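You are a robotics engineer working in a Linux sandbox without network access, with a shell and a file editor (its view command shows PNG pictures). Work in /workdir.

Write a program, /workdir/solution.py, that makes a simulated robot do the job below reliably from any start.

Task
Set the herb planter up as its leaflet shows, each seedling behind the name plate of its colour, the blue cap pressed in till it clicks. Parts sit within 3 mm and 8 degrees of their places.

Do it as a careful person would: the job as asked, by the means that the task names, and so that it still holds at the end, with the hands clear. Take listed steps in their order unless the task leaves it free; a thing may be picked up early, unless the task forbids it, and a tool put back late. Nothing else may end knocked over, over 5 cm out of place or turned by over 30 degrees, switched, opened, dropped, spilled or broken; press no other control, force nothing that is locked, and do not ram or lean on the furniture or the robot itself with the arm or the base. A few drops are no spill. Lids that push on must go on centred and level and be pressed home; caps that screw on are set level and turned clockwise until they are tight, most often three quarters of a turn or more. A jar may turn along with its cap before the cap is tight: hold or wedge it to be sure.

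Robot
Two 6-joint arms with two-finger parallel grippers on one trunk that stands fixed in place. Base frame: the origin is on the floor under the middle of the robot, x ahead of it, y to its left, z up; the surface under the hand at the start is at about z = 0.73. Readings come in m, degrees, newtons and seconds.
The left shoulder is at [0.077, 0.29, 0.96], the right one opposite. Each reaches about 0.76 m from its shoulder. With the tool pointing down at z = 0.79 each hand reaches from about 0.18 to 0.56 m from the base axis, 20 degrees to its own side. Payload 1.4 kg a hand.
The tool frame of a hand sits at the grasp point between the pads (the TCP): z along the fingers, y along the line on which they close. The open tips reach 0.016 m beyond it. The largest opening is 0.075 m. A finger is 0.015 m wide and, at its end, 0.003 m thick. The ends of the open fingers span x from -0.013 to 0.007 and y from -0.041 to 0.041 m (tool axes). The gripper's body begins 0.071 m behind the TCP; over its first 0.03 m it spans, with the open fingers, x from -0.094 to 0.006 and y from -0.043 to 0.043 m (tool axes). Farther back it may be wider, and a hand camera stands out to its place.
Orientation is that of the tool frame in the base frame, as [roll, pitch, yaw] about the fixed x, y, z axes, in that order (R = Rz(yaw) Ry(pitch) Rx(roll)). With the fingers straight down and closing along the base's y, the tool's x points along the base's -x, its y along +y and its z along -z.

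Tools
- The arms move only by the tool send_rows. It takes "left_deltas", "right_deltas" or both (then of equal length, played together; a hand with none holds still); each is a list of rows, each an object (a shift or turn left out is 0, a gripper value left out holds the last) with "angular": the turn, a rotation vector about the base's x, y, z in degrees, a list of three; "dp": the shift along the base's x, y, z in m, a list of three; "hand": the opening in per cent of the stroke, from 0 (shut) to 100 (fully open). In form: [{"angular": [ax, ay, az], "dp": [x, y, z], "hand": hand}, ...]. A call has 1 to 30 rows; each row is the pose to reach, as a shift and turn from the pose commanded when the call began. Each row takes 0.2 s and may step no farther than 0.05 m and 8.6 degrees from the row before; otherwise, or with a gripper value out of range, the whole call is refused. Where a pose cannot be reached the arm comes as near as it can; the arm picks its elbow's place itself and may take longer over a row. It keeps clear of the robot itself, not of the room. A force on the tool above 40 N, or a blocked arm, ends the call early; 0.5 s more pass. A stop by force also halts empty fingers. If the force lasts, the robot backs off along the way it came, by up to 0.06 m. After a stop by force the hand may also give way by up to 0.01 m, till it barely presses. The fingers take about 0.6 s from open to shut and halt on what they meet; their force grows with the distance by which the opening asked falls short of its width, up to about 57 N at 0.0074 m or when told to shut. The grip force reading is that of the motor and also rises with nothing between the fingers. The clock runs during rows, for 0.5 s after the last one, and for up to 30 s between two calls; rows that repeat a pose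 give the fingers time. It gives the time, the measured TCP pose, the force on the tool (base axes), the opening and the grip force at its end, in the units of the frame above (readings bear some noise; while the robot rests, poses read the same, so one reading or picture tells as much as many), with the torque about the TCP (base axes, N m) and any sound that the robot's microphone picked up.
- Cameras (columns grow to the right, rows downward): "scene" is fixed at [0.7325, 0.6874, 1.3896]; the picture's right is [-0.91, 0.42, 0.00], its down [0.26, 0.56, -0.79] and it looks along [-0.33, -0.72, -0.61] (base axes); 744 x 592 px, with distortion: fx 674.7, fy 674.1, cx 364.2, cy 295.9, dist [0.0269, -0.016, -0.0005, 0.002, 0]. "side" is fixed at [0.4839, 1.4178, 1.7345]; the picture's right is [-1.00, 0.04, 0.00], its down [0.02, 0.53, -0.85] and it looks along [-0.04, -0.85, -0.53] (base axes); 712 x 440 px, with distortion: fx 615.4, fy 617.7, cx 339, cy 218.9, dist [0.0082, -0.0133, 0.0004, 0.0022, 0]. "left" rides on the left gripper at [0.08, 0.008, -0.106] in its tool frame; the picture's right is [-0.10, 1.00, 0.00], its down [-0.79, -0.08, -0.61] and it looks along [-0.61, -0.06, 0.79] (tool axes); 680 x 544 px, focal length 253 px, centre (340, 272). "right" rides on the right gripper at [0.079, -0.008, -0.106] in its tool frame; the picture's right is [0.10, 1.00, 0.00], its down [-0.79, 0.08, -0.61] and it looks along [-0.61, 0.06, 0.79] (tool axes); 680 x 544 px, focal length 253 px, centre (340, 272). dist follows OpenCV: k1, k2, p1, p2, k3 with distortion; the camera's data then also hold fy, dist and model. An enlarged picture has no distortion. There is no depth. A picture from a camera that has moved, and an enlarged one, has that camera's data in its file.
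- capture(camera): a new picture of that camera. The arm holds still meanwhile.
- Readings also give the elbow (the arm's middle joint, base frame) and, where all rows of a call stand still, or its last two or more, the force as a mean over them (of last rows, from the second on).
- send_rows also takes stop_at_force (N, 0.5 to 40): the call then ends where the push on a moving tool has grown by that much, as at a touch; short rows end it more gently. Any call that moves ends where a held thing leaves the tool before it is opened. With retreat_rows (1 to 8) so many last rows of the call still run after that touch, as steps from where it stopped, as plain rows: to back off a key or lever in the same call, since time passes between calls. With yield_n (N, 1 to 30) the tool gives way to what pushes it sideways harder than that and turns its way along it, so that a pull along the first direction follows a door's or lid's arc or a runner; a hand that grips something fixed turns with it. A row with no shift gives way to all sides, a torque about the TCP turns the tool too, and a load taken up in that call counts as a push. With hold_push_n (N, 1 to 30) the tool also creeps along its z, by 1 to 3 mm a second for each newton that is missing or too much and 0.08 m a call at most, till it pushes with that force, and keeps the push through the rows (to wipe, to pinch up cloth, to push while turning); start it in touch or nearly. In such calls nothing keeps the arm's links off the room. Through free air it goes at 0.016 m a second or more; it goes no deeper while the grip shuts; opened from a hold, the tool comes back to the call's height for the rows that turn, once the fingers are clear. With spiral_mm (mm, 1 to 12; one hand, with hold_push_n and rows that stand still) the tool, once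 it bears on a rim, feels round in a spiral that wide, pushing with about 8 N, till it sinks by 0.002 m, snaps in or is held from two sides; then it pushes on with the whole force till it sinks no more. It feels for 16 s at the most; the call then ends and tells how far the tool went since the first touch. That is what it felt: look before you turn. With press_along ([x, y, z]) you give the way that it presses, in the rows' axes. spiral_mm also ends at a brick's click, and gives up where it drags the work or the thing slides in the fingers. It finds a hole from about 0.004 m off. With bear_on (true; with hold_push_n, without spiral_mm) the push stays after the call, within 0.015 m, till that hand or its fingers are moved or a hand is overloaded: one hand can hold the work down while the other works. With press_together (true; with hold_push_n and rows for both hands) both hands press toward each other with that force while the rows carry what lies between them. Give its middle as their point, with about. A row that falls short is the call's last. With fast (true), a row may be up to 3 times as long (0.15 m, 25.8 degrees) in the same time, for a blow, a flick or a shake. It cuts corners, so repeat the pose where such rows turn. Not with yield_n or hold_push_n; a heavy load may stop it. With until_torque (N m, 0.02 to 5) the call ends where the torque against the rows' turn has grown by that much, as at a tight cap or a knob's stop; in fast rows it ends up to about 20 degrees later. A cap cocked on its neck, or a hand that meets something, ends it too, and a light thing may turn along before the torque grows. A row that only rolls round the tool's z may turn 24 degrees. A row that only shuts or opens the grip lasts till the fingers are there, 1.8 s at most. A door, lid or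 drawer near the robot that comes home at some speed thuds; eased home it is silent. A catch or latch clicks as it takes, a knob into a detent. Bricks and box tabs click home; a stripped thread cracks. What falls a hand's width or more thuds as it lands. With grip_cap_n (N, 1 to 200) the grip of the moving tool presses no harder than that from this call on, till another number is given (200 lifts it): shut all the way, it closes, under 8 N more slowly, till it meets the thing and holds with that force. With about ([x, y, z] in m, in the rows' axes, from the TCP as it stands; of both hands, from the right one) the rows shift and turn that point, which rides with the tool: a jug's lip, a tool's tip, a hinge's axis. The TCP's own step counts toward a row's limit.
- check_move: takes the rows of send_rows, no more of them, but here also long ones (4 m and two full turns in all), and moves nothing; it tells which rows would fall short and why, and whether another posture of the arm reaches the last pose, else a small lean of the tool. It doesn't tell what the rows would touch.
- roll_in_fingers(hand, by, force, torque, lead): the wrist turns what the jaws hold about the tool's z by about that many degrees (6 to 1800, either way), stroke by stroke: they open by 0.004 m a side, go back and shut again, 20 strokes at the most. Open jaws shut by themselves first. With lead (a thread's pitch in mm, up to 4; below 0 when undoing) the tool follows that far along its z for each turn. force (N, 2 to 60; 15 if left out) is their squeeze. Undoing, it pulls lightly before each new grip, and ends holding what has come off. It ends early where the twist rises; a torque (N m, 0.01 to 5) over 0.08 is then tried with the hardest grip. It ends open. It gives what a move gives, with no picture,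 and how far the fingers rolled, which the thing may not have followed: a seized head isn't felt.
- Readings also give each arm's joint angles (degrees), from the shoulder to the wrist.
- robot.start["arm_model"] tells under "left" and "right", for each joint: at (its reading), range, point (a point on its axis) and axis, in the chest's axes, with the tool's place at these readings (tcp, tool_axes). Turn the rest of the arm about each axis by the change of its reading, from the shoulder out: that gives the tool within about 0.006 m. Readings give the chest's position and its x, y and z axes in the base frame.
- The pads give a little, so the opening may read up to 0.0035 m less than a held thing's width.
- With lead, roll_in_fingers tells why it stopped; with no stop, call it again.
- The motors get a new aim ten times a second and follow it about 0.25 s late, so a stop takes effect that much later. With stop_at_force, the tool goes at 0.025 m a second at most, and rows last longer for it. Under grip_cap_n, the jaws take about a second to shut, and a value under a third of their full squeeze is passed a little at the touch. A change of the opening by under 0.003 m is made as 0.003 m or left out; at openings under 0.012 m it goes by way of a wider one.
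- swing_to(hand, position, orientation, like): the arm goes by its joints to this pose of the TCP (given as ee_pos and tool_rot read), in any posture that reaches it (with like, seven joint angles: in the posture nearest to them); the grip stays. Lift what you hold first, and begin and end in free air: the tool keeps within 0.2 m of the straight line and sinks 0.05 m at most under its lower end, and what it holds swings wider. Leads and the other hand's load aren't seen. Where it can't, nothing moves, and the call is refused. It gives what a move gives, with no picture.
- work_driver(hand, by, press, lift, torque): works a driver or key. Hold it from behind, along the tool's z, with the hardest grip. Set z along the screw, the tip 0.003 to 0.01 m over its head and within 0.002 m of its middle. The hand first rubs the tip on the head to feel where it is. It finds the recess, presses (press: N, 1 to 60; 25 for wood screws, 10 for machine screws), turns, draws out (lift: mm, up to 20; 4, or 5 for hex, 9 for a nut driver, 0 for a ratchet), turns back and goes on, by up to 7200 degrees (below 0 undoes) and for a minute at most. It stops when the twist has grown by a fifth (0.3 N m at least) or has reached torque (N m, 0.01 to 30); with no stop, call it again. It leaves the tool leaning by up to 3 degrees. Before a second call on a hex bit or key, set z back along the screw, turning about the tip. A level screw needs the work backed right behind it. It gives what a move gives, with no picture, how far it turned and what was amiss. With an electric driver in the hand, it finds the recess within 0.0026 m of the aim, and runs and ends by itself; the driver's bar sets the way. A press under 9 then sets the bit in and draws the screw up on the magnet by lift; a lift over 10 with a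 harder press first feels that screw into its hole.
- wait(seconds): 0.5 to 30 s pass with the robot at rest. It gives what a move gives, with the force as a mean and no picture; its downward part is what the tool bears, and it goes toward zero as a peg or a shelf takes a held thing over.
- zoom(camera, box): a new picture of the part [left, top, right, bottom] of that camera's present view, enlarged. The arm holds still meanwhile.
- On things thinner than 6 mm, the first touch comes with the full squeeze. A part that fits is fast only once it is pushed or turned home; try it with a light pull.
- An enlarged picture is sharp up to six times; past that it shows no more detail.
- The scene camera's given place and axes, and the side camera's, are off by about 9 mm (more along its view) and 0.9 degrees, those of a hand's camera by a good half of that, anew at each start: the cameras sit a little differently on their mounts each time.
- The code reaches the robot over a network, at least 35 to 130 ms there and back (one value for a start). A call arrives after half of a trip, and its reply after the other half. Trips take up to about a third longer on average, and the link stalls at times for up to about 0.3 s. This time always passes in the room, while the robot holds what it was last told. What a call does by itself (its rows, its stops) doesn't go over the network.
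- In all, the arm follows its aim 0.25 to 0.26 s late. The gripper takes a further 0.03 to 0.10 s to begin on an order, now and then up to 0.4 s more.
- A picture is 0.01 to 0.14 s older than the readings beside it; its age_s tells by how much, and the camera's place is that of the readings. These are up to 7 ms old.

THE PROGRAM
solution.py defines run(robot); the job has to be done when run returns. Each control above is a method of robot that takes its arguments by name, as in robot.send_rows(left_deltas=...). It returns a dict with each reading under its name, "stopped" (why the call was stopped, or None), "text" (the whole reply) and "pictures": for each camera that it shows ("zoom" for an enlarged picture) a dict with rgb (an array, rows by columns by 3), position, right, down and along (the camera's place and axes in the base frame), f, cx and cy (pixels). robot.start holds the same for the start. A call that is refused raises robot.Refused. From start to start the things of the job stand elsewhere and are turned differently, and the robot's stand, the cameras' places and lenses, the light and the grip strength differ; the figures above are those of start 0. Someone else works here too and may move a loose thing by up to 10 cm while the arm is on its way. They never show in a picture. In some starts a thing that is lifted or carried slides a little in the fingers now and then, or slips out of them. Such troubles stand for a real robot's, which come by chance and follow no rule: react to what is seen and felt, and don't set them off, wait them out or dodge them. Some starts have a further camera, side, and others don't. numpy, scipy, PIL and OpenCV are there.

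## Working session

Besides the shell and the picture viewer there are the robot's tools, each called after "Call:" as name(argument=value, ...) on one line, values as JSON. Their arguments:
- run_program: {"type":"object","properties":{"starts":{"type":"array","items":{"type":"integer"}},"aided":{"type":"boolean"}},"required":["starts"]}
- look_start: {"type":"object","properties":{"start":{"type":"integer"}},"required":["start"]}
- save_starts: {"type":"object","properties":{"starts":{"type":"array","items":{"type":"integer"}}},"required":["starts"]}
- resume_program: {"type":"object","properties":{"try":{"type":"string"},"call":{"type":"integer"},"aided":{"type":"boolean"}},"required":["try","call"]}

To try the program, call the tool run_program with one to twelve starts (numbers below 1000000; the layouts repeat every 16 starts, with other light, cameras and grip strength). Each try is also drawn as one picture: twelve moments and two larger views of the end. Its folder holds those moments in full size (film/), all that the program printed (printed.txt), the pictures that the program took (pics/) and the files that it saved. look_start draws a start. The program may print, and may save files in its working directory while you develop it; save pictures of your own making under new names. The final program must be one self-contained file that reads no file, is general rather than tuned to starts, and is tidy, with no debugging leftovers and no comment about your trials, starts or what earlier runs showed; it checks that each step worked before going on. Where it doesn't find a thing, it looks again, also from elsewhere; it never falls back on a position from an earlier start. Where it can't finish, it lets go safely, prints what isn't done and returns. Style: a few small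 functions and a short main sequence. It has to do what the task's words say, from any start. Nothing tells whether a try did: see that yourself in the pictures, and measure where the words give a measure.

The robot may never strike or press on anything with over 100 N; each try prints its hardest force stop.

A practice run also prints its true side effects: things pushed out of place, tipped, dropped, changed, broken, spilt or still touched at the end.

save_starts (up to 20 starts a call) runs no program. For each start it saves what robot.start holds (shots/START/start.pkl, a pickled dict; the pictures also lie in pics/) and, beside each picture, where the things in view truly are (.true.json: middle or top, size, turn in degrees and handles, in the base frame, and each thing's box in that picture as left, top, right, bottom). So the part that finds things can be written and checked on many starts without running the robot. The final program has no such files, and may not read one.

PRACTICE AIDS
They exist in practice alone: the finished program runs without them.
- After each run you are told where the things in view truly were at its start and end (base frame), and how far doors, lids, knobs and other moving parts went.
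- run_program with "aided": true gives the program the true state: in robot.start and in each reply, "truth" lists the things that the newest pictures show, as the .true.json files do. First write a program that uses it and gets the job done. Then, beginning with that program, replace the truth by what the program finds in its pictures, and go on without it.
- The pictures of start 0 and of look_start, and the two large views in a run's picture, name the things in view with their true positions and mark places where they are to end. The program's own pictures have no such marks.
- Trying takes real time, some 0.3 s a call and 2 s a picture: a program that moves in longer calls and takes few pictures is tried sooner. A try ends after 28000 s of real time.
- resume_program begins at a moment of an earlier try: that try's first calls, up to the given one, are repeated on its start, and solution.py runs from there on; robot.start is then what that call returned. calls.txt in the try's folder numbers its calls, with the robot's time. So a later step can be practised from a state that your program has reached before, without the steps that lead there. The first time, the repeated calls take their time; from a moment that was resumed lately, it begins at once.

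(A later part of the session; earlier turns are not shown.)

```bash
cd /workdir/dev; cat head.txt; cat p1_shapes.py; cat exp.py
```

```text
"""Sets up the herb planter in the leaflet's order: name plates, lid, cap, dipstick, cups and seedlings.

The parts are found by fitting their shapes to the cameras' pictures. The same fits tell where the hands
truly are, so each part is picked and placed by sight, eased into its seat by touch and looked at again.
"""
import itertools
from contextlib import contextmanager

import cv2
import numpy as np
from scipy.spatial.transform import Rotation

# ---------------------------------------------------------------- geometry (mm and degrees)

TABLE = 730.0


def pose(p=(0, 0, 0), R=np.eye(3)):
    T = np.eye(4)
    T[:3, :3], T[:3, 3] = R, p
    return T


def turn(*v):
    """Rotation matrix of a rotation vector."""
    return cv2.Rodrigues(np.radians(np.array(v, float)))[0]


def angles(R):
    """Rotation vector of a rotation matrix."""
    return Rotation.from_matrix(R[:3, :3]).as_rotvec(degrees=True)


def twist(x):
    return pose(x[:3], turn(*x[3:]))


def untwist(T):
    return np.r_[T[:3, 3], angles(T)]


def inv(T):
    return pose(-T[:3, :3].T @ T[:3, 3], T[:3, :3].T)


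def put(T, P):
    return P @ T[:3, :3].T + T[:3, 3]


def raised(T, dz):
    return pose((0, 0, dz)) @ T


def norm(v):
    return np.linalg.norm(v, axis=-1)


def grid(*axes):
    return np.array(list(itertools.product(*axes)), float)


def box_dist(P, lo, hi):
    q = np.maximum(np.array(lo, float) - P, P - np.array(hi, float))
    deepest = np.maximum(np.maximum(q[..., 0], q[..., 1]), q[..., 2])
    return norm(np.maximum(q, 0)) + np.minimum(deepest, 0)


def line(a, b, n):
    """n edge samples, each a point and its direction."""
    a, b = np.array(a, float), np.array(b, float)
    return np.hstack([a + (np.arange(n)[:, None] + .5) / n * (b - a), np.tile((b - a) / norm(b - a), (n, 1))])


def ring(r, z, x=0, n=28):
    a = np.arange(n) * 2 * np.pi / n
    return np.stack([x + r * np.cos(a), r * np.sin(a), z + 0 * a, -np.sin(a), np.cos(a), 0 * a], 1)


def rectangle(x0, x1, y0, y1, z, nx, ny, cut):
    return np.vstack([line((x0 + cut, y, z), (x1 - cut, y, z), nx) for y in (y0, y1)]
                     + [line((x, y0 + cut, z), (x, y1 - cut, z), ny) for x in (x0, x1)])


def box_edges(lo, hi, n):
    return np.vstack([rectangle(lo[0], hi[0], lo[1], hi[1], z, n[0], n[1], .5) for z in (lo[2], hi[2])]
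                     + [line((x, y, lo[2]), (x, y, hi[2]), n[2]) for x in (lo[0], hi[0]) for y in (lo[1], hi[1])])


def box_skin(lo, hi, step):
    P = grid(*[np.linspace(a, b, int(np.ceil((b - a) / step)) + 1) for a, b in zip(lo, hi)])
    return P[box_dist(P, lo, hi) > -1e-6]


# ---------------------------------------------------------------- the shapes of the kit
# A shape has bounds (lo, hi), a distance function, the edges seen from an eye and skin points.

CUP_X, CAP_X, STICK_X, SLOT_Y = (-92, -28, 36), 86, 116, -54
FLOOR_Z, SLOT_Z, RIM_Z, LID_Z = 8, 18, 62, (7.8, 16)


class Block:
    def __init__(self, lo, hi, samples=(10, 4, 6)):
        self.lo, self.hi = np.array(lo, float), np.array(hi, float)
        self.lines, self.skin = box_edges(lo, hi, samples), box_skin(lo, hi, 8)
        self.painted = grid(*[np.linspace(a, b, 7)[1:-1] for a, b in zip(lo[:2], hi[:2])], hi[2:])

    def dist(self, P):
        return box_dist(P, self.lo, self.hi)

    def edges(self, eye):
        return self.lines


class Lid(Block):
    HOLES = [(x, 21) for x in CUP_X] + [(CAP_X, 10.25), (STICK_X, 4.45)]

    def __init__(self):
        super().__init__((-135, -29, LID_Z[0]), (135, 29, LID_Z[1]), (26, 8, 2))
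        self.lines = np.vstack([self.lines] + [ring(r, z, x, 24) for x, r in self.HOLES for z in LID_Z])
        top = grid(np.arange(-131, 132, 9), (-25, -13, 0, 13, 25), [LID_Z[1]])
        self.painted = top[self.dist(top - (0, 0, 4)) < -2]

    def dist(self, P):
        holes = [r - np.hypot(P[..., 0] - x, P[..., 1]) for x, r in self.HOLES]
        return np.max([super().dist(P)] + holes, 0)


class Rack(Block):
    def __init__(self):
        super().__init__((-110, -20, 0), (110, 20, 16))
        self.lines = np.vstack([box_edges((-110, -20, 0), (110, 20, 6), (12, 4, 1))]
                               + [box_edges((-110, y, 6), (110, y + 9.2, 16), (12, 2, 2)) for y in (-11.9, 2.7)])
        self.painted = np.vstack([grid(range(-100, 101, 10), (-y, y), [z]) for y, z in ((7, 16), (16, 6))])

    def dist(self, P):
        folded = np.concatenate([np.abs(P[..., :2]), P[..., 2:]], -1)
        return np.minimum(box_dist(P, (-110, -20, 0), (110, 20, 6)), box_dist(folded, (-110, 2.7, 0), (110, 11.9, 16)))


class Trough:
    """Its origin lies under the middle of the tub; x runs to the right and y to the back."""
    lo, hi = np.array([-140., -66, 0]), np.array([140., 38, RIM_Z])
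    sharp = np.vstack([rectangle(-135, 135, -28, 28, FLOOR_Z, 20, 6, 6)]
                      + [rectangle(x - 26.6, x + 26.6, SLOT_Y - 6.8, SLOT_Y + 6.8, FLOOR_Z, 5, 3, .7) for x in CUP_X]
                      + [rectangle(x + s * 22.6, x + s * 26.6, SLOT_Y - 2.6, SLOT_Y + 2.6, SLOT_Z, 1, 4, 0)
                         for x in CUP_X for s in (-1, 1)])
    rounded = [(1.8, rectangle(-133, 133, -26.3, 26.3, RIM_Z - 1.8, 22, 10, 5)),
               (1.6, rectangle(-138.2, 138.2, -64.4, 36.5, FLOOR_Z - 1.6, 20, 12, 3)),
               (2, np.vstack([line((x, y, 12), (x, y, 57), 6) for x in (-132.3, 132.3) for y in (-25.5, 25.5)])),
               (.8, np.vstack([line((x - 21, SLOT_Y + y, SLOT_Z - .8), (x + 21, SLOT_Y + y, SLOT_Z - .8), 6)
                               for x in CUP_X for y in (-6, -3.4, 3.4, 6)]))]
    painted = np.vstack([grid(range(-120, 121, 20), (-28, -24.5, 24.5, 28), (25, 48)),
                         grid(range(-120, 121, 20), (-38, 0), [FLOOR_Z])])

    def dist(self, P):
        tub = np.maximum(box_dist(P, (-132.8, -25.8, 0), (132.8, 25.8, RIM_Z - 2.3)) - 2,
                         -box_dist(P, (-131.5, -24.8, FLOOR_Z), (131.5, 24.8, 200)))
        Q = P - (0, SLOT_Y, 0)
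        Q[..., 0] -= CUP_X[1] + 64 * np.clip(np.round((Q[..., 0] - CUP_X[1]) / 64), -1, 1)
        slots = np.maximum(box_dist(Q, (-26.6, -6.6, 0), (26.6, 6.6, SLOT_Z - .2)),
                           -box_dist(Q, (-22.6, -2.7, FLOOR_Z), (22.6, 2.7, 200)))
        return np.min([tub, slots, box_dist(P, (-138, -64, 2), (138, 36, FLOOR_Z - 2)) - 2], 0)

    def edges(self, eye):
        found = [self.sharp]
        for radius, cores in self.rounded:
            side = np.cross(cores[:, 3:], eye - cores[:, :3])
            side = np.pad(radius * side / norm(side)[:, None], ((0, 0), (0, 3)))
            found += [cores + side, cores - side]
        return np.vstack(found)


class Lathe:
    """A round part, from its profile of (radius, height) and the rings that show as edges."""

    def __init__(self, profile, rings, bore=None, plant=None, painted_from=0):
        self.profile, self.bore, self.plant = np.array(profile, float), bore, plant
        r, self.top = self.profile[:, 0].max(), profile[-1][1]
        self.lo, self.hi = np.array([-r, -r, 0]), np.array([r, r, plant or self.top])
        self.lines = np.vstack([ring(*c) for c in rings])
        heights = np.linspace(0, self.top, int(self.top / 5) + 2)
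        self.skin = np.vstack([ring(self.radius(z), z, n=14)[:, :3] for z in heights]
                              + [ring(r / 2, self.top, n=6)[:, :3]] * (not plant))
        self.painted = self.skin[self.skin[:, 2] >= painted_from]

    def radius(self, z):
        return np.interp(z, self.profile[:, 1], self.profile[:, 0])

    def dist(self, P):
        r, z = np.hypot(P[..., 0], P[..., 1]), P[..., 2]
        d = np.maximum(r - self.radius(z), np.maximum(-z, z - self.top))
        if self.bore:
            d = np.maximum(d, np.minimum(self.bore - r, z - 3))
        if self.plant:
            d = np.minimum(d, np.maximum(r - 12, np.maximum(self.top - z, z - self.plant)))
        return d

    def edges(self, eye):
        found, bearing = [self.lines], np.arctan2(eye[1], eye[0])
        for (r0, z0), (r1, z1) in zip(self.profile, self.profile[1:]):
            if z1 - z0 > 3:
                half = np.arccos(np.clip((r0 + (r1 - r0) / (z1 - z0) * (eye[2] - z0)) / max(norm(eye[:2]), 1), -1, 1))
                found += [line((r0 * np.cos(a), r0 * np.sin(a), z0), (r1 * np.cos(a), r1 * np.sin(a), z1),
                               int((z1 - z0) / 2.5) + 2) for a in (bearing - half, bearing + half)]
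        return np.vstack(found)


FINGER = [(15.5, -4, 3), (8, -9, 3.7), (0, -16, 5.1), (-10, -23, 6.9), (-20, -29, 10), (-32, -38, 15), (-45, -47, 21), (-57, -75, 25)]


class Hand:
    """Fingers, gripper body and wrist in the tool frame, at a given opening."""
    lo, hi = np.array([-100., -65, -190]), np.array([10., 65, 16])

    bulk = np.vstack([grid(np.linspace(-94, 7, 9), np.linspace(-45, 45, 8), [-68]),
                      *[rectangle(-94, 7, -45, 45, z, 7, 6, 0)[:, :3] for z in (-84, -100)],
                      line((7, 0, -115), (70, 0, -115), 5)[:, :3],
                      put(pose((87, 0, -116), turn(0, -37.6, 0)), box_skin((-12, -20, -12), (12, 20, 12), 14)),
                      *[ring(36, z, -44, 10)[:, :3] for z in (-125, -160, -200)]])

    def __init__(self, gap):
        self.half = gap / 2
        self.fingers = np.array([(x, s * (self.half + y), z) for s in (-1, 1) for z, back, thick in FINGER
                                 for x in np.linspace(back, 7, 3 + int(-back / 18)) for y in (0, thick)])
        self.skin = np.vstack([self.fingers, self.bulk])

    def dist(self, P):
        x, y, z = P[..., 0], np.abs(P[..., 1]) - self.half, P[..., 2]
        finger = np.max([x - 6.5, np.interp(z, (-65, -45, -20, 0, 13), (-94, -46.4, -28.8, -15.9, -4.2)) - x,
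                         -y, y - np.interp(z, (-55, -14, 13), (24.8, 7.6, 2.7)), z - 13.1, -75 - z], 0)
        wrist = np.maximum(np.hypot(x + 44, P[..., 1]) - 31, np.abs(z + 140) - 50)
        return np.min([finger, wrist, box_dist(P, (-94, -46, -100), (7, 46, -61))], 0)

    def edges(self, eye):
        found = []
        for s in (-1, 1):
            outer = [(6.5, s * (self.half + t), z) for t, z in ((0, 13.1), (2.7, 13.1), (7.55, -14), (21, -46))]
            inner = [(x, s * self.half, z) for x, z in ((6.5, 13.1), (-4.2, 13.1), (-15.9, 0), (-28.8, -20))]
            found += [line(a, b, int(norm(np.subtract(a, b)) / 2.2) + 1)
                      for path in (outer, inner) for a, b in zip(path, path[1:])]
        return np.vstack(found)


TROUGH, LID, RACK = Trough(), Lid(), Rack()
PLATE = Block((-22, -2, 0), (22, 2, 36), (10, 4, 8))
STAND = Block((-20, -20, 0), (20, 20, 28), (6, 6, 5))
CUP = Lathe([(16.2, 0), (19, 20), (19.3, 36.3), (25.5, 36.31), (25.5, 44)],
            [(16.2, 0), (25.5, 36.3), (25.5, 44), (18.3, 44)], bore=17.5)
POT = Lathe([(13, 0), (16, 36.7), (16, 52.7)], [(13, 0), (16, 52.7)], plant=85)
CAP = Lathe([(9.3, 0), (9.9, 1.5), (9.9, 8), (13.4, 8.01), (13.4, 18.8), (12.3, 20)],
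            [(9.3, 0), (13.4, 8), (13.4, 18.8), (12.3, 20)])
STICK = Lathe([(4, 0), (4, 53.8), (8, 53.81), (8, 66.5), (6.5, 68)], [(8, 53.8), (8, 66.5), (6.5, 68)],
              painted_from=54)
import p6_job,devlog,os,re,traceback
def run(robot):
    try:
        if os.path.exists('/workdir/dev/resume.txt'):
            path=open('/workdir/dev/resume.txt').read().strip(); r=devlog.Counting(robot,int(re.findall(r'cp(\d+)',path)[0]))
            p6_job.main(devlog.restore(path,r))
        else: p6_job.run(devlog.Counting(robot))
    except Exception:
        devlog.log(traceback.format_exc()); raise
```

```bash
cd /workdir/dev; cat p6_job.py
```

```text
from p5_find import *
# ---------------------------------------------------------------- picking and placing

DOWN = [0, 0, -1]
# For each kind of part: the squeeze (N), how deep it goes into its seat and its play there (mm).
SQUEEZE = {PLATE: 60, LID: 60, CAP: 60, STICK: 45, CUP: 25, POT: 25}
DEPTH = {PLATE: 10, LID: 7.2, CAP: 6.7, STICK: 52, CUP: 35.8, POT: 40}
PLAY = {PLATE: .6, LID: 1, CAP: .3, STICK: .7, CUP: 2, POT: 2.3}
# How far a part that sits in its seat may seem to be off: sideways, in height and in degrees.
SEATED = {PLATE: (2.5, 2.5, 5), LID: (2.5, 2, 1.5), CAP: (2.5, 2.2, 6), STICK: (3, 3, 7), CUP: (3.5, 3.5, 7), POT: (4.5, 4.5, 7)}


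def facing(T, part, hint):
    """Of the poses that the part's symmetry makes equal to T, the one nearest to the hint."""
    R = T[:3, :3].T @ hint[:3, :3]
    spin = np.degrees(np.arctan2(R[1, 0] - R[0, 1], R[0, 0] + R[1, 1]))
    return T @ pose(R=turn(0, 0, {LID: 0, PLATE: 180 * round(spin / 180)}.get(part.shape, spin)))


def misfit(part, T):
    """The shift and turn of the part from the pose T."""
    return untwist(inv(facing(T, part, part.world)) @ part.world)


def confirm(views, body, things, trouble):
    if not np.nanmax([0] + [agreement([view], body, things) for view in views]) > .55:
        raise Trouble(f"the {body.name} {trouble}")


def grasp(arm, part, grip, G, bodies):
    """Take hold of the part with the tool at the pose G in its frame."""
    planned = part.world
    arm.travel(raised(planned @ G, 45), bodies, opening=grip.opening)
    for attempt in range(4):
        views = arm.look(part, (part.world @ G)[:3, 3])
        off = difference(part.world @ G, arm.hand.T)[0]
        log("pick", len(views), showing(views, part, arm.things), np.r_[difference(part.world @ G, arm.hand.T)], arm.offset)  #dbg
        if attempt == 0:
            confirm(views, part, arm.things, "is not where it was")
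        if norm(misfit(part, planned)[:3]) > 12:
            raise Trouble(f"the {part.name} has been moved")
        if attempt == 3 or norm(off) < 2.5 or attempt and off[2] > 9:
            break
        arm.settle(part.world @ G)
    if norm(off) < 7:
        arm.fingers(0, grip_cap_n=SQUEEZE[part.shape])
    if not -5 < arm.gap - grip.width < 4 or arm.gap < 1.5:
        arm.shunned.append(part.world @ G)
        raise Trouble(f"the fingers missed the {part.name}")
    part.attach(Body(np.eye(4), parent=arm.hand, slack=(.2, 2, .2, 2, .3, 2)))
    part.slack, arm.held, arm.held_gap, arm.source = np.zeros(6), part, arm.gap, planned
    view = arm.view(arm.hand.T[:3, 3], 160)
    fit([(view, part)], arm.things, (12, 7, 4, 3, 2), [part.parent])
    log("held", arm.gap, agreement([view], part, arm.things), untwist(part.parent.T))  #dbg
    part.parent.slack = PINCH


def holding(arm, T):
    """The tool pose that puts the held part at the pose T."""
    return facing(T, arm.held, arm.meant) @ inv(arm.held.world) @ arm.hand.T


def hover(arm, target, holder, bodies, within):
    """Bring the held part to the pose that target() gives, by sight."""
    arm.travel(holding(arm, raised(target(), 15)), bodies)
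    for attempt in range(5):
        views = arm.look(holder, target()[:3, 3], helped=True)
        off = untwist(inv(target()) @ arm.held.world)
        log("hover", off, holder and agreement(views, holder, arm.things), np.array([100 * agreement([v], arm.held, arm.things) for v in views]).round(), untwist(arm.held.parent.T))  #dbg
        confirm(views, arm.held, arm.things, "sits askew in the fingers")
        if holder:
            confirm(views, holder, arm.things, "is not where it was")
        if attempt == 4 or norm(off[:2] / within) < 1 + attempt / 4 and abs(off[2]) < 4:
            break
        arm.settle(holding(arm, target()))


def press(arm, force, rows=6, **options):
    """Push the held part down with this force. Returns whether something was heard to click."""
    reply = arm.send([arm.hand.T] * rows, hold_push_n=force, press_along=DOWN, **options)
    log("press", force, options, misfit(arm.held, arm.goal()) if arm.held else "", reply[arm.name + "_wrist_force"], brief(reply))  #dbg
    return any(line.startswith("heard") and ("snap" in line or "click" in line) for line in reply["text"].splitlines())


def leaning(end, inset, height, tilt):
    """A plate's pose in its seat's frame, with its corner at this end lowest, so far from its place and so high."""
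    corner = pose((end * PLATE.hi[0], 0, 0))
    return corner @ pose((-end * inset, 0, height), turn(0, end * tilt, 0)) @ inv(corner)


def slot_in(arm, goal, holder, bodies):
    """A plate goes in by one corner, is moved against that end of its slot and is then let down the rest of the way."""
    def corner(end):
        return put(inv(goal()) @ facing(arm.held.world, arm.held, goal()), np.array([end * PLATE.hi[0], 0, 0]))

    def tool(end, *way, across=0):
        return holding(arm, goal() @ pose((0, across, 0)) @ leaning(end, *way))

    others = [b for b in bodies if b is not arm.held]
    end = (1, -1)[pose_costs(np.array([tool(end, 3.5, 6, 8) for end in (1, -1)]), arm, arm.gap, others).argmin()]
    hover(arm, lambda: goal() @ leaning(end, 3.5, 13.5, 8), holder, bodies, np.array([2, .6]))
    arm.move(raised(arm.hand.T, 4.5 - corner(end)[2]), 4)
    log("slid down", end, corner(end) * (end, 1, 1))  #dbg
    if corner(end)[2] > 7.5:
        sway = np.interp(range(16), (0, 3, 10, 14), (0, -5, 5, 0)) * np.sign(corner(end)[1])
        arm.send([pose(way * goal()[:3, 1]) @ arm.hand.T for way in sway])
        log("slid sway", corner(end) * (end, 1, 1))  #dbg
    if corner(end)[2] > 7.5:
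        return False
    across = corner(end)[1]
    for way in [(-2.5, 5.5, 8)] * 3 + [(-4, 0, 7)] * 2:
        if end * corner(end)[0] < PLATE.hi[0] + 1 or way[1] == 0 and corner(-end)[2] > 7:
            arm.move(tool(end, *way, across=across), 2.5)
            log("slid on", way, corner(end) * (end, 1, 1), corner(-end) * (end, 1, 1))  #dbg
    return corner(-end)[2] < 7.5


def feel_in(arm, goal, holder, bodies):
    """A part with little play is let down lightly; if it stays on the rim, it feels round for its seat.

    The cap is then pressed until it clicks.
    """
    depth = DEPTH[arm.held.shape]
    hover(arm, lambda: raised(goal(), depth + 4), holder, bodies, .8)
    clicked = press(arm, 4, 8)
    if not clicked and misfit(arm.held, goal())[2] > depth - 4:
        clicked = press(arm, 6, spiral_mm=4)
    if misfit(arm.held, goal())[2] > depth - 3:
        return False
    return arm.held.shape is not CAP or clicked or any(press(arm, force) for force in (14, 22, 30))


def lower(arm, goal):
    """Let the held part down onto its place, or until the fingers are about to touch what is there."""
    T, fingers = holding(arm, goal()), Hand(arm.gap + 12).fingers
    near = [b for b in arm.things if b is not arm.held]
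    heights = np.arange(0, 20.)
    room = clearances(puts(np.array([raised(T, dz) for dz in heights]), fingers), near).min(1)
    T = raised(T, heights[np.argmax(room > 2)])
    for _ in range(3):
        if abs(arm.hand.T[2, 3] - T[2, 3]) > 2.5:
            arm.move(T, 8)
    log("lower", heights[np.argmax(room > 2)], np.r_[difference(T, arm.hand.T)])  #dbg
    return arm.hand.T[2, 3] < T[2, 3] + 8


def let_go(arm, T, holder):
    """Open the fingers and draw the hand up. The part is then taken to lie at the pose T on the holder."""
    part, arm.held = arm.held, None
    arm.fingers(arm.gap + 12)
    part.T, part.parent, part.slack = T, None, table_slack(part.shape)
    part.attach(holder)
    arm.move(raised(arm.hand.T, 45))


def put_back(arm, bodies):
    """Set the held part down where it was taken from."""
    arm.meant = arm.source
    arm.travel(holding(arm, raised(arm.source, 12)), bodies)
    press(arm, 3, 12)
    let_go(arm, arm.source, None)


def place(arm, T, holder, bodies, final):
    """Put the held part at the pose T, in its seat on the holder or at a rest."""
    part, seat, arm.meant = arm.held, inv(holder.world) @ T if holder else T, T
    goal = (lambda: holder.world @ seat) if holder else (lambda: seat)
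    arm.goal = goal  #dbg
    if final and PLAY[part.shape] < 2:
        way_in = slot_in if part.shape is PLATE else feel_in
        if not any(way_in(arm, goal, holder, bodies) for _ in range(3)):
            raise Trouble(f"the {part.name} does not go in")
    else:
        hover(arm, lambda: raised(goal(), DEPTH[part.shape] + 5 if final else 12), holder, bodies, 1.5 if final else 4)
    if not lower(arm, goal):
        raise Trouble(f"the {part.name} is caught on something")
    let_go(arm, goal(), holder)
    if final:
        part.slack = np.array([1.5, .6, 3, 3, 7, 1] if part.shape is PLATE else [PLAY[part.shape]] * 2 + [3, 3, 3, 1])
    views = arm.look(part, part.world[:3, 3], helped=True)
    log("placed", np.array([100 * agreement([v], part, arm.things) for v in views]).round(), misfit(part, goal()))  #dbg
    confirm(views, part, arm.things, "is not where it was put")
    part.slack = np.minimum(part.slack, (1, 1, .5, .5, .5, 1)) if final else part.slack


# ---------------------------------------------------------------- the job

CHEST = Body(np.eye(4), Block((0, -420, 810), (167, 420, 852)))
TRUNK = Body(np.eye(4), Block((0, -420, 700), (175, 420, 872)))  # the chest with the room that the arms leave round it
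# Where the left hand waits and looks from, as x, y, z, heading and lean; the right one does so opposite.
LOOKOUTS = [(335, 320, 1030, -45, 36), (470, 270, 1010, -70, 30), (290, 190, 1000, -15, 30)]


class Job:
    def __init__(self, robot):
        self.kit = {name: Body(None, shape, name=name, colour=colour) for name, shape, colour in KIT}
        self.things, self.walls = [], [TRUNK]
        self.arms = [Arm(robot, side, self.things) for side in ("left", "right")]
        self.eyes = [Eye(robot, name, self.things) for name in ("scene", "side") if name in robot.start["pictures"]] + self.arms
        for eye in self.eyes:
            eye.hiders = [CHEST] + [arm.hand for arm in self.arms]
        for arm in self.arms:
            arm.helpers = [eye for eye in self.eyes if eye is not arm]
            arm.calibrate()

    def bodies(self, arm=None):
        return self.things + self.walls + [other.hand for other in self.arms if arm and other is not arm]

    def park(self, arm, lookout=LOOKOUTS[0]):
        x, y, z, heading, lean = np.array(lookout) * (1, np.sign(arm.shoulder[1]), 1, np.sign(arm.shoulder[1]), 1)
        T = pose((x, y, z), turn(0, 0, heading) @ turn(0, 180 - lean, 0))
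        if norm(difference(T, arm.hand.T)[0]) > 40:
            arm.travel(T, self.bodies(arm))

    def survey(self):
        """Look over the whole table, from further places while a thing is missing."""
        for lookout, span in zip(LOOKOUTS, (850, 1100, 1400)):
            for arm in self.arms:
                self.park(arm, lookout)
            take_stock([(eye, eye.view(MIDDLE, span)) for eye in self.eyes], self.kit, self.things)
            if len(self.things) == len(self.kit):
                break
        if self.kit["trough"] in self.things and len(self.walls) == 1:
            self.walls.append(self.leaflet())

    def leaflet(self):
        """A wall that keeps the hands off the leaflet, which leans back behind all parts."""
        T = self.kit["trough"].world
        back = max(put(inv(T) @ b.world, grid(*zip(b.shape.lo, b.shape.hi)))[:, 1].max() for b in self.things)
        return Body(T @ pose((0, max(back + 15, 200), 0), turn(-35, 0, 0)), Block((-300, 0, 0), (300, 20, 400)))

    def steps(self):
        """Each part with what it goes on and its seat there, in the leaflet's order."""
        kit, cups = self.kit, [self.kit[f"cup {k}"] for k in (1, 2, 3)]
        return ([(kit[f"{herb} plate"], kit["trough"], pose((x, SLOT_Y, FLOOR_Z))) for herb, x in zip(HERBS, CUP_X)]
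                + [(kit["lid"], kit["trough"], pose((0, 0, RIM_Z - DEPTH[LID])))]
                + [(part, kit["lid"], pose((x, 0, LID_Z[1] - DEPTH[part.shape])))
                   for part, x in zip([kit["cap"], kit["dipstick"], *cups], [CAP_X, STICK_X, *CUP_X])]
                + [(kit[f"{herb} seedling"], cup, pose((0, 0, CUP.top - DEPTH[POT]))) for herb, cup in zip(HERBS, cups)])

    def seated(self, part, holder, seat):
        if part not in self.things or holder not in self.things or part.held:
            return False
        off = misfit(part, holder.world @ seat)
        return all(np.less((norm(off[:2]), abs(off[2]), norm(off[3:])), SEATED[part.shape]))

    def rests(self, part):
        """Free poses where the part may be put down for a new grip, each with what it then lies on."""
        trough = self.kit["trough"]
        if part.shape is LID:
            return [(trough.world @ pose((0, 0, RIM_Z - DEPTH[LID]), turn(0, 0, spin)), trough)
                    for spin in (180, 60, 90, 120, 240, 270, 300)]
        if part.shape in (PLATE, STICK):
            return []
        others = [b for b in self.things if b is not part]
        hull = cv2.convexHull(np.float32([b.world[:2, 3] for b in self.things]))
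        spots = np.array([p for p in grid(range(230, 640, 25), range(-350, 351, 25), [TABLE])
                          if cv2.pointPolygonTest(hull, tuple(p[:2]), False) > 0])
        room = clearances(spots[:, None] + grid([0], [0], (10, 40)), others, 90)[:, 1:].min(1)
        found = []
        for k in np.argsort(-room):
            if room[k] > 48 and all(norm(T[:3, 3] - spots[k]) > 70 for T, _ in found):
                found.append((pose(spots[k]), None))
        return found[:8]

    def carry(self, part, holder, seat):
        """Move the part to its seat, or to a rest from where it can be taken there."""
        for body in (part, holder):
            if body not in self.things:
                raise Trouble(f"the {body.name} is not to be seen")
        if not part.held:
            goal, rests = facing(holder.world @ seat, part, part.world), self.rests(part)
            move = next_move(part, goal, [T for T, _ in rests], self.arms, self.bodies())
            if not move:
                raise Trouble(f"the {part.name} is out of reach")
            arm, grip, G, stop, G_end = move
            log(part.name, arm.name, "final" if stop is goal else "rest", "width", grip.width, arm.stance(part.world @ G), arm.stance(stop @ G_end))  #dbg
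            on = holder if stop is goal else next(b for T, b in rests if T is stop)
            self.plan = arm, (inv(on.world) if on else np.eye(4)) @ stop @ G_end @ inv(G), on, stop is goal
            self.park(self.arms[arm is self.arms[0]])
            grasp(arm, part, grip, G, self.bodies(arm))
            arm.move(raised(arm.hand.T, 45))
        arm, T, on, final = self.plan
        place(arm, on.world @ T if on else T, on, self.bodies(arm), final)

    def recover(self):
        """Get the hands clear and look at everything anew."""
        for arm in self.arms:
            if not arm.held and arm.gap < 70:
                arm.fingers(arm.gap + 12)
            if arm.hand.T[2, 3] < TABLE + 150:
                arm.move(raised(arm.hand.T, 40))
        self.survey()

    def install(self, part, holder, seat):
        """Bring the part to its seat, trying again where something goes wrong. Returns whether it is there."""
        troubled = part not in self.things or holder not in self.things
        for _ in range(9):
            try:
                if troubled:
                    self.recover()
                checkpoint(self, part.name)  #dbg
                if self.seated(part, holder, seat):
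                    break
                self.carry(part, holder, seat)
                troubled = False
            except Trouble as trouble:
                log("TROUBLE", trouble)  #dbg
                print(f"Looking again, as {trouble}.")
                troubled = True
        return self.seated(part, holder, seat)

    def finish(self):
        """Put back what a hand still holds, get the hands clear and tell how things stand."""
        try:
            for arm in self.arms:
                if arm.held:
                    put_back(arm, self.bodies(arm))
            self.survey()
        except Trouble as trouble:
            print(f"No last look, as {trouble}.")
        log("end", *[f"{part.name} {misfit(part, holder.world @ seat)}" for part, holder, seat in self.steps() if part in self.things and holder in self.things])  #dbg
        undone = [part.name for part, holder, seat in self.steps() if not self.seated(part, holder, seat)]
        print("Not seen in place: " + ", ".join(undone) + "." if undone else "The planter is set up.")


def run(robot):
    job = Job(robot)
    main(job)  #dbg
def main(job):  #dbg
    for part, holder, seat in job.steps():
        if not job.install(part, holder, seat):
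            break
    job.finish()
```

```bash
cd /workdir/dev; cat p3_reach.py; cat p4_arm.py
```

```text
from p2_fit import *
# ---------------------------------------------------------------- what an arm can reach
# A stance is the bearing, radius and height of the wrist about the shoulder, and the hand's pitch,
# sideways tilt and roll. Paths that are straight in these terms go round the trunk.

UPPER_ARM, FOREARM, WRIST_LINK, WRIST_TO_TCP = 264, 252.3, 73.7, np.array([44, 0, 166.7])


def stance_of(T, shoulder):
    x, z = T[..., :3, 0], T[..., :3, 2]
    wrist = T[..., :3, 3] - T[..., :3, :3] @ WRIST_TO_TCP - shoulder
    bearing = np.arctan2(wrist[..., 1], wrist[..., 0])
    c, s = np.cos(bearing), np.sin(bearing)
    pitch = np.arctan2(z[..., 0] * c + z[..., 1] * s, z[..., 2]) % (2 * np.pi)
    unrolled = np.stack([np.cos(pitch) * c, np.cos(pitch) * s, -np.sin(pitch)], -1)
    roll = np.arctan2((np.cross(unrolled, x) * z).sum(-1), (unrolled * x).sum(-1))
    tilt = np.arcsin(np.clip(z[..., 0] * s - z[..., 1] * c, -1, 1))
    return np.stack([np.degrees(bearing), norm(wrist[..., :2]), wrist[..., 2], *np.degrees([pitch, tilt, roll])], -1)


def poses_of(stances, shoulder):
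    bearing, radius, height = np.radians(stances[:, 0]), stances[:, 1], stances[:, 2]
    T = np.tile(np.eye(4), (len(stances), 1, 1))
    R = Rotation.from_euler("z", bearing[:, None]) * Rotation.from_euler("YXZ", stances[:, 3:], degrees=True)
    T[:, :3, :3] = R.as_matrix()
    T[:, :3, 3] = shoulder + R.apply(WRIST_TO_TCP) + np.c_[radius * np.cos(bearing), radius * np.sin(bearing), height]
    return T


def leeway(stances):
    """How many mm the arm could still stretch in these stances, and how many degrees its joints have left."""
    _, radius, height, pitch, tilt, roll = np.moveaxis(stances, -1, 0)
    out, up = radius - 20 - WRIST_LINK * np.sin(np.radians(pitch)), height - WRIST_LINK * np.cos(np.radians(pitch))
    span = np.hypot(out, up)
    bend = np.arccos(np.clip((span ** 2 - UPPER_ARM ** 2 - FOREARM ** 2) / (2 * UPPER_ARM * FOREARM), -1, 1))
    lift = np.arctan2(out, up) - np.arctan2(FOREARM * np.sin(bend), UPPER_ARM + FOREARM * np.cos(bend))
    wrist = pitch - np.degrees(lift + bend) - 13.8
    return UPPER_ARM + FOREARM - span, np.min([88 - abs(wrist), 70 - abs(tilt), 118 - abs(roll), (radius - 185) / 3], 0)


def within_reach(stances, stretch):
    """The stances, drawn in as far as is needed to leave the arm so much stretch."""
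    for _ in range(4):
        stances = stances - np.outer(np.clip(stretch - leeway(stances)[0], 0, None), (0, 1, 0, 0, 0, 0))
    return stances


def puts(poses, P):
    return P @ poses[:, :3, :3].transpose(0, 2, 1) + poses[:, None, :3, 3]


def clearances(P, bodies, most=25):
    """How near each cloud of points comes to the table and to each body: an array of clouds by obstacles."""
    found, flat = [P[..., 2].min(1) - TABLE], P.reshape(-1, 3)
    for body in bodies:
        corners = put(body.world, grid(*zip(body.shape.lo, body.shape.hi)))
        near = np.flatnonzero(flat[:, 2] < corners[:, 2].max() + most)
        near = near[(np.abs(flat[near] - corners.mean(0)) < np.ptp(corners, axis=0) / 2 + most).all(1)]
        d = np.full(len(flat), float(most))
        d[near] = body.shape.dist(put(inv(body.world), flat[near]))
        found.append(d.reshape(P.shape[:2]).min(1))
    return np.array(found).T


def shortfall(value, least, ample):
    """A cost that is nothing from an ample value on and rules out a value under the least."""
    return np.where(value < least, 1000, 3 * np.clip((ample - value) / (ample - least), 0, 1) ** 2)


def pose_costs(poses, arm, opening, bodies):
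    """How awkward it is to come down to each of these tool poses with the fingers open."""
    stances = stance_of(poses, arm.shoulder)
    stretch, joints = np.minimum(leeway(stances), leeway(stances + (0, -2, 50, 0, 0, 0)))
    cost = 5 * shortfall(stretch, -6, 10) + shortfall(stretch, -6, 35) + shortfall(joints, 4, 16)
    cost += stances[:, 4:] ** 2 @ (3e-4, 4e-5)
    for T in arm.shunned:
        cost += 8 * np.exp(-norm(poses[:, :3, 3] - T[:3, 3]) ** 2 / 900 - ((poses - T)[:, :3, :3] ** 2).sum((1, 2)) * 2)
    hand, fine = Hand(opening), cost < 1000
    for points, least, ample in ((hand.bulk, 2, 20), (hand.fingers, .5, 7)):
        if fine.any():
            swept = np.hstack([puts(raised(poses[fine], dz), points) for dz in (0, 18)])
            cost[fine] += shortfall(clearances(swept, bodies), least, ample).sum(1)
            fine = cost < 1000
    return cost


# ---------------------------------------------------------------- choosing grips


class Grip:
    """A way to hold a part: tool poses in the part's frame that its symmetry makes equal.

    The fingers reach so deep past the point (x, 0), and their tips come down to the height `low`.
    """

    def __init__(self, x, low, spins, lean, depth, width, cost=0):
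        T = pose(R=turn(0, 180 - lean, 0)) @ pose((.32 * depth - 2.5, 0, depth - 15.5))
        T = raised(T, low - put(T, Hand(0).fingers)[:, 2].min())
        self.poses = np.array([pose((x, 0, 0), turn(0, 0, spin)) @ T for spin in spins])
        self.width, self.opening, self.cost = width, min(75, width + 24), cost + (lean / 35) ** 2


def round_grips(width, *kinds):
    return [Grip(0, low, range(0, 360, 12), lean, depth, width, cost) for low, depth, cost, leans in kinds for lean in leans]


def reaching_grips(width, lows, depths):
    """Grips for the edge of the reach. Some stop short of the part's middle."""
    return [Grip(0, low, range(0, 360, 6), lean, depth, width, k + (9 - depth) ** 2 / 25)
            for k, low in enumerate(lows) for depth in depths for lean in range(56, 73, 2)]


LEANS, STEEP = (-36, -24, -12, 0, 10, 18, 25, 31, 36, 41, 46, 51), (54, 57, 60, 62, 64)
GRIPS = {
    PLATE: [Grip(0, 18, [spin], lean, 10, 4) for spin in (0, 180) for lean in LEANS],
    LID: [Grip(x, 6, [spin], lean, 7, 58, ((x - 7) / 70) ** 2)
          for x in (-100, -60, -25, 7, 40, 70, 105) for spin in (0, 180) for lean in LEANS]
    + [Grip(x, 6, [spin], lean, 7, 22, 1 + (x / 55) ** 2) for x in (-124, -60, 4) for spin in (90, 270) for lean in LEANS],
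    CUP: round_grips(51.4, (32, 9, 0, LEANS), (38, 6, 5, LEANS), (32, 9, 0, STEEP), (35, 6, 2, STEEP)),
    POT: round_grips(32, (37, 9, 0, LEANS), (43, 7, 4, LEANS), (37, 9, 0, STEEP), (41, 6, 2, STEEP)),
    CAP: round_grips(27, (10, 6, 0, LEANS), (11, 5, 2, STEEP)),
    STICK: round_grips(16, (57, 7, 0, LEANS), (57, 5, 2, STEEP)),
}
REACHING = {CUP: reaching_grips(51.4, (32, 35, 38), (5, 1, -3, -7)), POT: reaching_grips(32, (39, 43, 46), (5, 2, -1, -4))}
DROP = {CUP: 7, POT: 7}  # these are let go so far above their seats, as the fingers reach below their rims


def grip_costs(part, T, arms, bodies, grips, final=False):
    """For each arm and grip, the cost of holding the part at the pose T, and the best of the equal tool poses."""
    T = raised(T, DROP.get(part.shape, 0) * final)
    bodies = [b for b in bodies if b is not part] + [Body(T, part.shape)]
    costs = [[pose_costs(T @ grip.poses, arm, grip.width + 12 if final else grip.opening, bodies) + grip.cost / 2
              for grip in grips] for arm in arms]
    return [np.array([[best(cost) for cost in row] for row in costs]) for best in (np.min, np.argmin)]


def next_move(part, goal, rests, arms, bodies):
    """The first of the fewest and easiest moves that bring the part to its goal, by way of rests if need be.

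    Returns the arm, the grip, the tool pose in the part's frame, where the part goes and the tool pose there; or None.
    """
    stops, grips = [goal, part.world], GRIPS[part.shape]
    if part.shape in REACHING and min(norm(part.world[:2, 3] - arm.shoulder[:2]) for arm in arms) > 700:
        costs = grip_costs(part, part.world, arms, bodies, REACHING[part.shape])[0].min(0)
        grips = grips + [REACHING[part.shape][k] for k in np.argsort(costs)[:8]]
    tables = [grip_costs(part, T, arms, bodies, grips, T is goal) for T in stops]
    if (tables[0][0] + tables[1][0]).min() > 9:
        stops += rests
        tables += [grip_costs(part, T, arms, bodies, grips) for T in rests]
    costs = np.array([table[0] for table in tables])
    hops = (costs[:, None] + costs).min((2, 3)) + 5 + 1000 * np.eye(len(stops))
    to_go = np.r_[0, np.full(len(stops) - 1, 1000.)]
    for _ in range(3):
        to_go = np.minimum(to_go, (hops + to_go).min(1))
    stop = (hops[1] + to_go).argmin()
    if hops[1, stop] + to_go[stop] < 1000:
        arm, k = np.unravel_index((costs[1] + costs[stop]).argmin(), costs.shape[1:])
        grip = grips[k]
        return arms[arm], grip, grip.poses[tables[1][1][arm, k]], stops[stop], grip.poses[tables[stop][1][arm, k]]
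from p3_reach import *
from devlog import *  #dbg
# ---------------------------------------------------------------- moving and looking with an arm

PINCH, SLIDE = np.array([1, .5, 1, 1, 2, 1]), np.array([3, .5, 5, 2, 10, 2])  # how a held part may sit: as a rule, at worst


class Trouble(Exception):
    """A step did not work out."""


def blend(A, B, n=12):
    """Poses along the straight way from A to B."""
    s = np.linspace(0, 1, n)[:, None]
    path = twists(np.c_[A[:3, 3] + s * (B - A)[:3, 3], s * angles(B[:3, :3] @ A[:3, :3].T)])
    path[:, :3, :3] = path[:, :3, :3] @ A[:3, :3]
    return path


def difference(A, B):
    """The shift and the turn, in base axes, that take the pose A to the pose B."""
    return (B[..., :3, 3] - A[:3, 3],
            Rotation.from_matrix(B[..., :3, :3] @ A[:3, :3].T).as_rotvec(degrees=True))


def paced(path, step):
    """Poses of the path, one for each row, that start and end gently and are at most a step apart."""
    gaps = [max(norm(shift) / step, norm(spin) / 7) for shift, spin in map(difference, path, path[1:])]
    way, picked, at = np.r_[0, np.cumsum(gaps)] + np.arange(len(path)) * 1e-9, [], 0
    while at < way[-1] - 1e-6 or not picked:
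        at = min(way[-1], at + min(1, .3 + .6 * at, .15 + .5 * (way[-1] - at)))
        k = min(np.interp(at, way, range(len(path))), len(path) - 1.000001)
        picked.append(blend(path[int(k)], path[int(k) + 1], 101)[round(100 * (k % 1))])
    return np.array(picked)


class Eye:
    """A camera. Its mover is the body that a fit shifts to set the camera's place right; doubt says by how many mm."""
    SLACK = np.array([1, 1, 1.5, .1, .1, .1])

    def __init__(self, robot, name, things):
        self.robot, self.name, self.things = robot, name, things
        self.camera = self.mover = Body(camera_pose(robot.start["pictures"][name]))
        self.wide, self.hiders, self.doubt = View(robot.start["pictures"][name], self.camera), [], 6

    def picture(self, box):
        if box:
            return self.robot.zoom(camera=self.name, box=box)["pictures"]["zoom"]
        return self.robot.capture(camera=self.name)["pictures"][self.name]

    def view(self, point=None, span=None):
        """A new picture: the whole view, or an enlarged one that shows so many mm round the point."""
        self.mover.slack = self.doubt * self.SLACK
        if point is None:
            self.wide = View(self.picture(None), self.camera, self.hiders)
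            return self.wide
        size, depth = self.wide.size, max(put(inv(self.camera.world), point)[2], 30)
        half = size / 2 * np.clip(span * self.wide.f / depth / size[0], 1 / 6, 1)
        middle = np.clip(self.wide.project(point) + .5, half, size - half)
        box = [float(v) for v in (*(middle - half), *(middle + half))]
        return View(self.picture(box), self.camera, self.hiders, self.wide.white)

    def register(self, view, spread=1, others=(), insist=False):
        """Set the camera's place right by the known things, and by the held one in other cameras' views.

        Returns whether the pictures then agree with them. If they do not, the best try is kept only where insisted on.
        """
        pairs, T, tries = [(view, b) for b in self.things if not b.held], self.mover.T, []
        pairs += [(other, b) for other in others for b in self.things if self.mover in b.chain()]
        for attempt in (1, 1.7, .5):
            self.mover.T, self.mover.slack = T, self.SLACK * self.doubt * spread * attempt
            search(pairs, self.mover, self.things)
            with keeping(pairs, self.mover):
                fit(pairs, self.things, (5, 3, 2))
                scores = np.array([agreement([v], b, self.things) for v, b in pairs])
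            good = (scores > .6).sum() >= np.clip((scores >= 0).sum() / 2, 1, 4)
            tries.append((good + np.nansum(scores ** 2), self.mover.T))
            log("register", self.name, good, (100 * scores[scores >= 0]).round(), untwist(inv(T) @ self.mover.T), quiet=good and attempt == 1)  #dbg
            if good:
                break
        self.mover.T, self.mover.slack = best_of(tries) if good or insist else T, self.SLACK * self.doubt
        return good

    def trust(self):
        """Keep what a fit has found out about the camera's place."""
        self.doubt = .3


class Arm(Eye):
    """One arm. Its hand's true stance is the one its motors read plus an offset, which each look sets right."""
    SLACK = np.array([1, 1, 1, .33, .33, .33])

    def __init__(self, robot, side, things):
        super().__init__(robot, side, things)
        self.shoulder = np.array([60, 300 if side == "left" else -300, 960.])
        self.hand = self.mover = Body(None)
        self.offset, self.read, self.still, self.held = np.zeros(6), None, True, None
        self.helpers, self.shunned = [], []  # the other eyes; tool poses where a grip has failed
        self.note(robot.start)
        self.camera.attach(self.hand)
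        self.mount = self.camera.T

    def stance(self, T):
        return stance_of(T, self.shoulder) - self.offset

    def poses(self, stances):
        return poses_of(np.array(stances) + self.offset, self.shoulder)

    def note(self, reply):
        """Take in the readings of a reply."""
        R = Rotation.from_euler("xyz", reply[self.name + "_tool_rot"], degrees=True).as_matrix()
        read = pose(1000 * np.array(reply[self.name + "_ee_pos"]), R)
        shift, spin = difference(read if self.read is None else self.read, read)
        self.doubt = min(max(self.doubt, 4), self.doubt + norm(shift) / 70 + norm(spin) / 20)
        self.read, self.gap = read, 1000 * reply[self.name + "_finger_gap"]
        self.hand.T, self.hand.shape = self.poses([stance_of(read, self.shoulder)])[0], Hand(self.gap)

    def trust(self):
        self.offset, self.doubt = stance_of(self.hand.T, self.shoulder) - stance_of(self.read, self.shoulder), .7

    def send(self, poses, opening=None, **options):
        """Play these tool poses as the rows of one call."""
        shifts, spins = difference(self.read, poses_of(within_reach(self.stance(np.array(poses)), 3), self.shoulder))
        rows = [{"dp": list(np.round(shift / 1000, 6)), "angular": list(np.round(spin, 3))} for shift, spin in zip(shifts, spins)]
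        if opening is not None:
            rows = [{**row, "hand": float(np.clip(opening / .75, 0, 100))} for row in rows]
        try:
            reply = self.robot.send_rows(**{self.name + "_deltas": rows}, **options)
        except self.robot.Refused as refusal:
            raise Trouble(f"a move was refused ({refusal})")
        self.note(reply)
        odd(reply, options)  #dbg
        self.still = False
        if self.held and (self.gap < self.held_gap / 2 or "left the tool" in str(reply["stopped"])):
            part, self.held = self.held, None
            part.attach(None)
            self.things.remove(part)
            raise Trouble(f"the {part.name} slipped out of the fingers")
        return reply

    def follow(self, path, step=35, **options):
        poses = paced(path, step)
        for _ in range(12):
            reply = self.send(poses[:30], **options)
            shift, spin = difference(poses[:30][-1], self.hand.T)
            if reply["stopped"] or norm(shift) > 40 or norm(spin) > 15:
                break
            if len(poses) <= 30:
                return
            poses = paced(np.array([self.hand.T, *poses[30:]]), step)
        raise Trouble("the arm did not get where it was sent")

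    def move(self, T, step=15, **options):
        self.follow(blend(self.hand.T, T), step, **options)

    def run_up(self, T):
        """A pose a little above and beside this one. Coming from there, every joint's friction acts the same way."""
        return self.poses([self.stance(T) + (.6, 1, 11, 0, 1.7, 2.4)])[0]

    def settle(self, T, **options):
        """Come down to a near pose by way of its run-up."""
        via = self.run_up(T)
        return self.send([*paced(blend(self.hand.T, via), 20), via, *blend(via, T, 9)[[3, 6, 7, 8]]], **options)

    def fingers(self, opening, **options):
        return self.send([self.hand.T] * 2, opening, **options)

    def route(self, T, bodies):
        """The lowest clear way up, round the trunk and down to the pose."""
        points = np.vstack([self.hand.shape.skin] + ([put(self.held.T, self.held.shape.skin)] if self.held else []))
        ends, best = np.array([self.hand.T, T]), None
        for height in np.arange(ends[:, 2, 3].min(), TABLE + 300, 15):
            start, end = self.stance(ends)
            tops = self.stance(np.array([raised(E, max(height - E[2, 3], 0)) for E in ends]))
            stances = np.vstack([np.linspace(a, b, n, endpoint=False) for a, b, n in
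                                 ((start, tops[0], 6), (*tops, 40), (tops[1], end, 6))])
            path = np.vstack([self.poses(within_reach(stances, min(20, *leeway(np.array([start, end]))[0]))), [T]])
            room = clearances(puts(path[6:47], points), [b for b in bodies if b is not self.held]).min()
            if not best or room > best[0] + 1:
                best = room, path
            if room > 18:
                break
        return best[1]

    def travel(self, T, bodies, **options):
        self.follow(np.vstack([self.route(self.run_up(T), bodies), [T]]), **options)

    def view(self, point=None, span=None):
        """As for any camera, once the arm has come to rest."""
        for _ in range(8):
            if not self.still:
                before = self.read
                self.note(self.robot.wait(seconds=.5))
                self.still = norm(difference(before, self.read)[0]) < .35
                log("moving", np.r_[difference(before, self.read)], quiet=self.still)  #dbg
        return super().view(point, span)

    def calibrate(self):
        """Find how the camera really sits on its mount, from the fingers' edges at two openings."""
        pairs, mount = [], Body(self.camera.T, slack=(3, 3, 6, .4, .4, .4))
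        for opening in (26, 75):
            self.fingers(opening)
            pairs.append((View(self.picture([240., 190., 440., 350.]), mount), Body(np.eye(4), self.hand.shape)))
        search(pairs, mount)
        fit(pairs)
        self.camera.T = mount.T

    def look(self, subject, focus, helped=False):
        """Take pictures, refit the hand and the subject to them and return them.

        The other cameras help where that is asked for, and where the hand's own does not show the subject.
        """
        things, held = self.things, self.held
        helpers = [eye for eye in self.helpers * helped if eye.doubt <= 2 or eye.register(eye.view())]
        views = [self.view(), self.view(focus, 160)]
        if held and not agreement(views, held, things) > .7:
            refind(views, held, held.parent, SLIDE, things)
        for eye in helpers:
            eye.doubt = min(eye.doubt, 2)
            views.append(eye.view(focus, 260))
        if self.doubt > 2:
            self.register(views[0], 1, views[2:], insist=True)
        self.hand.slack = min(self.doubt, 2) * self.SLACK
        kept = None if helpers else [self.hand] + (subject.chain() if subject else [])
        fit([(view, b) for view in views for b in things if not b.held], things, (7, 5, 3, 2, 2), kept)
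        if subject and showing(views, subject, things) < (.9 if helpers else .7):
            refind(views, subject, subject, subject.slack, things)
        if held and showing(views, held, things) < .8:
            refind(views, held, held.parent, SLIDE, things)
        if subject and not helped and showing(views, subject, things) < .55:
            return self.look(subject, focus, helped=True)
        fit([(view, b) for view in views for b in things], things, (3, 2, 2), kept)
        for eye in [self] + helpers:
            eye.trust()
        snap(self, views)  #dbg
        return views
```

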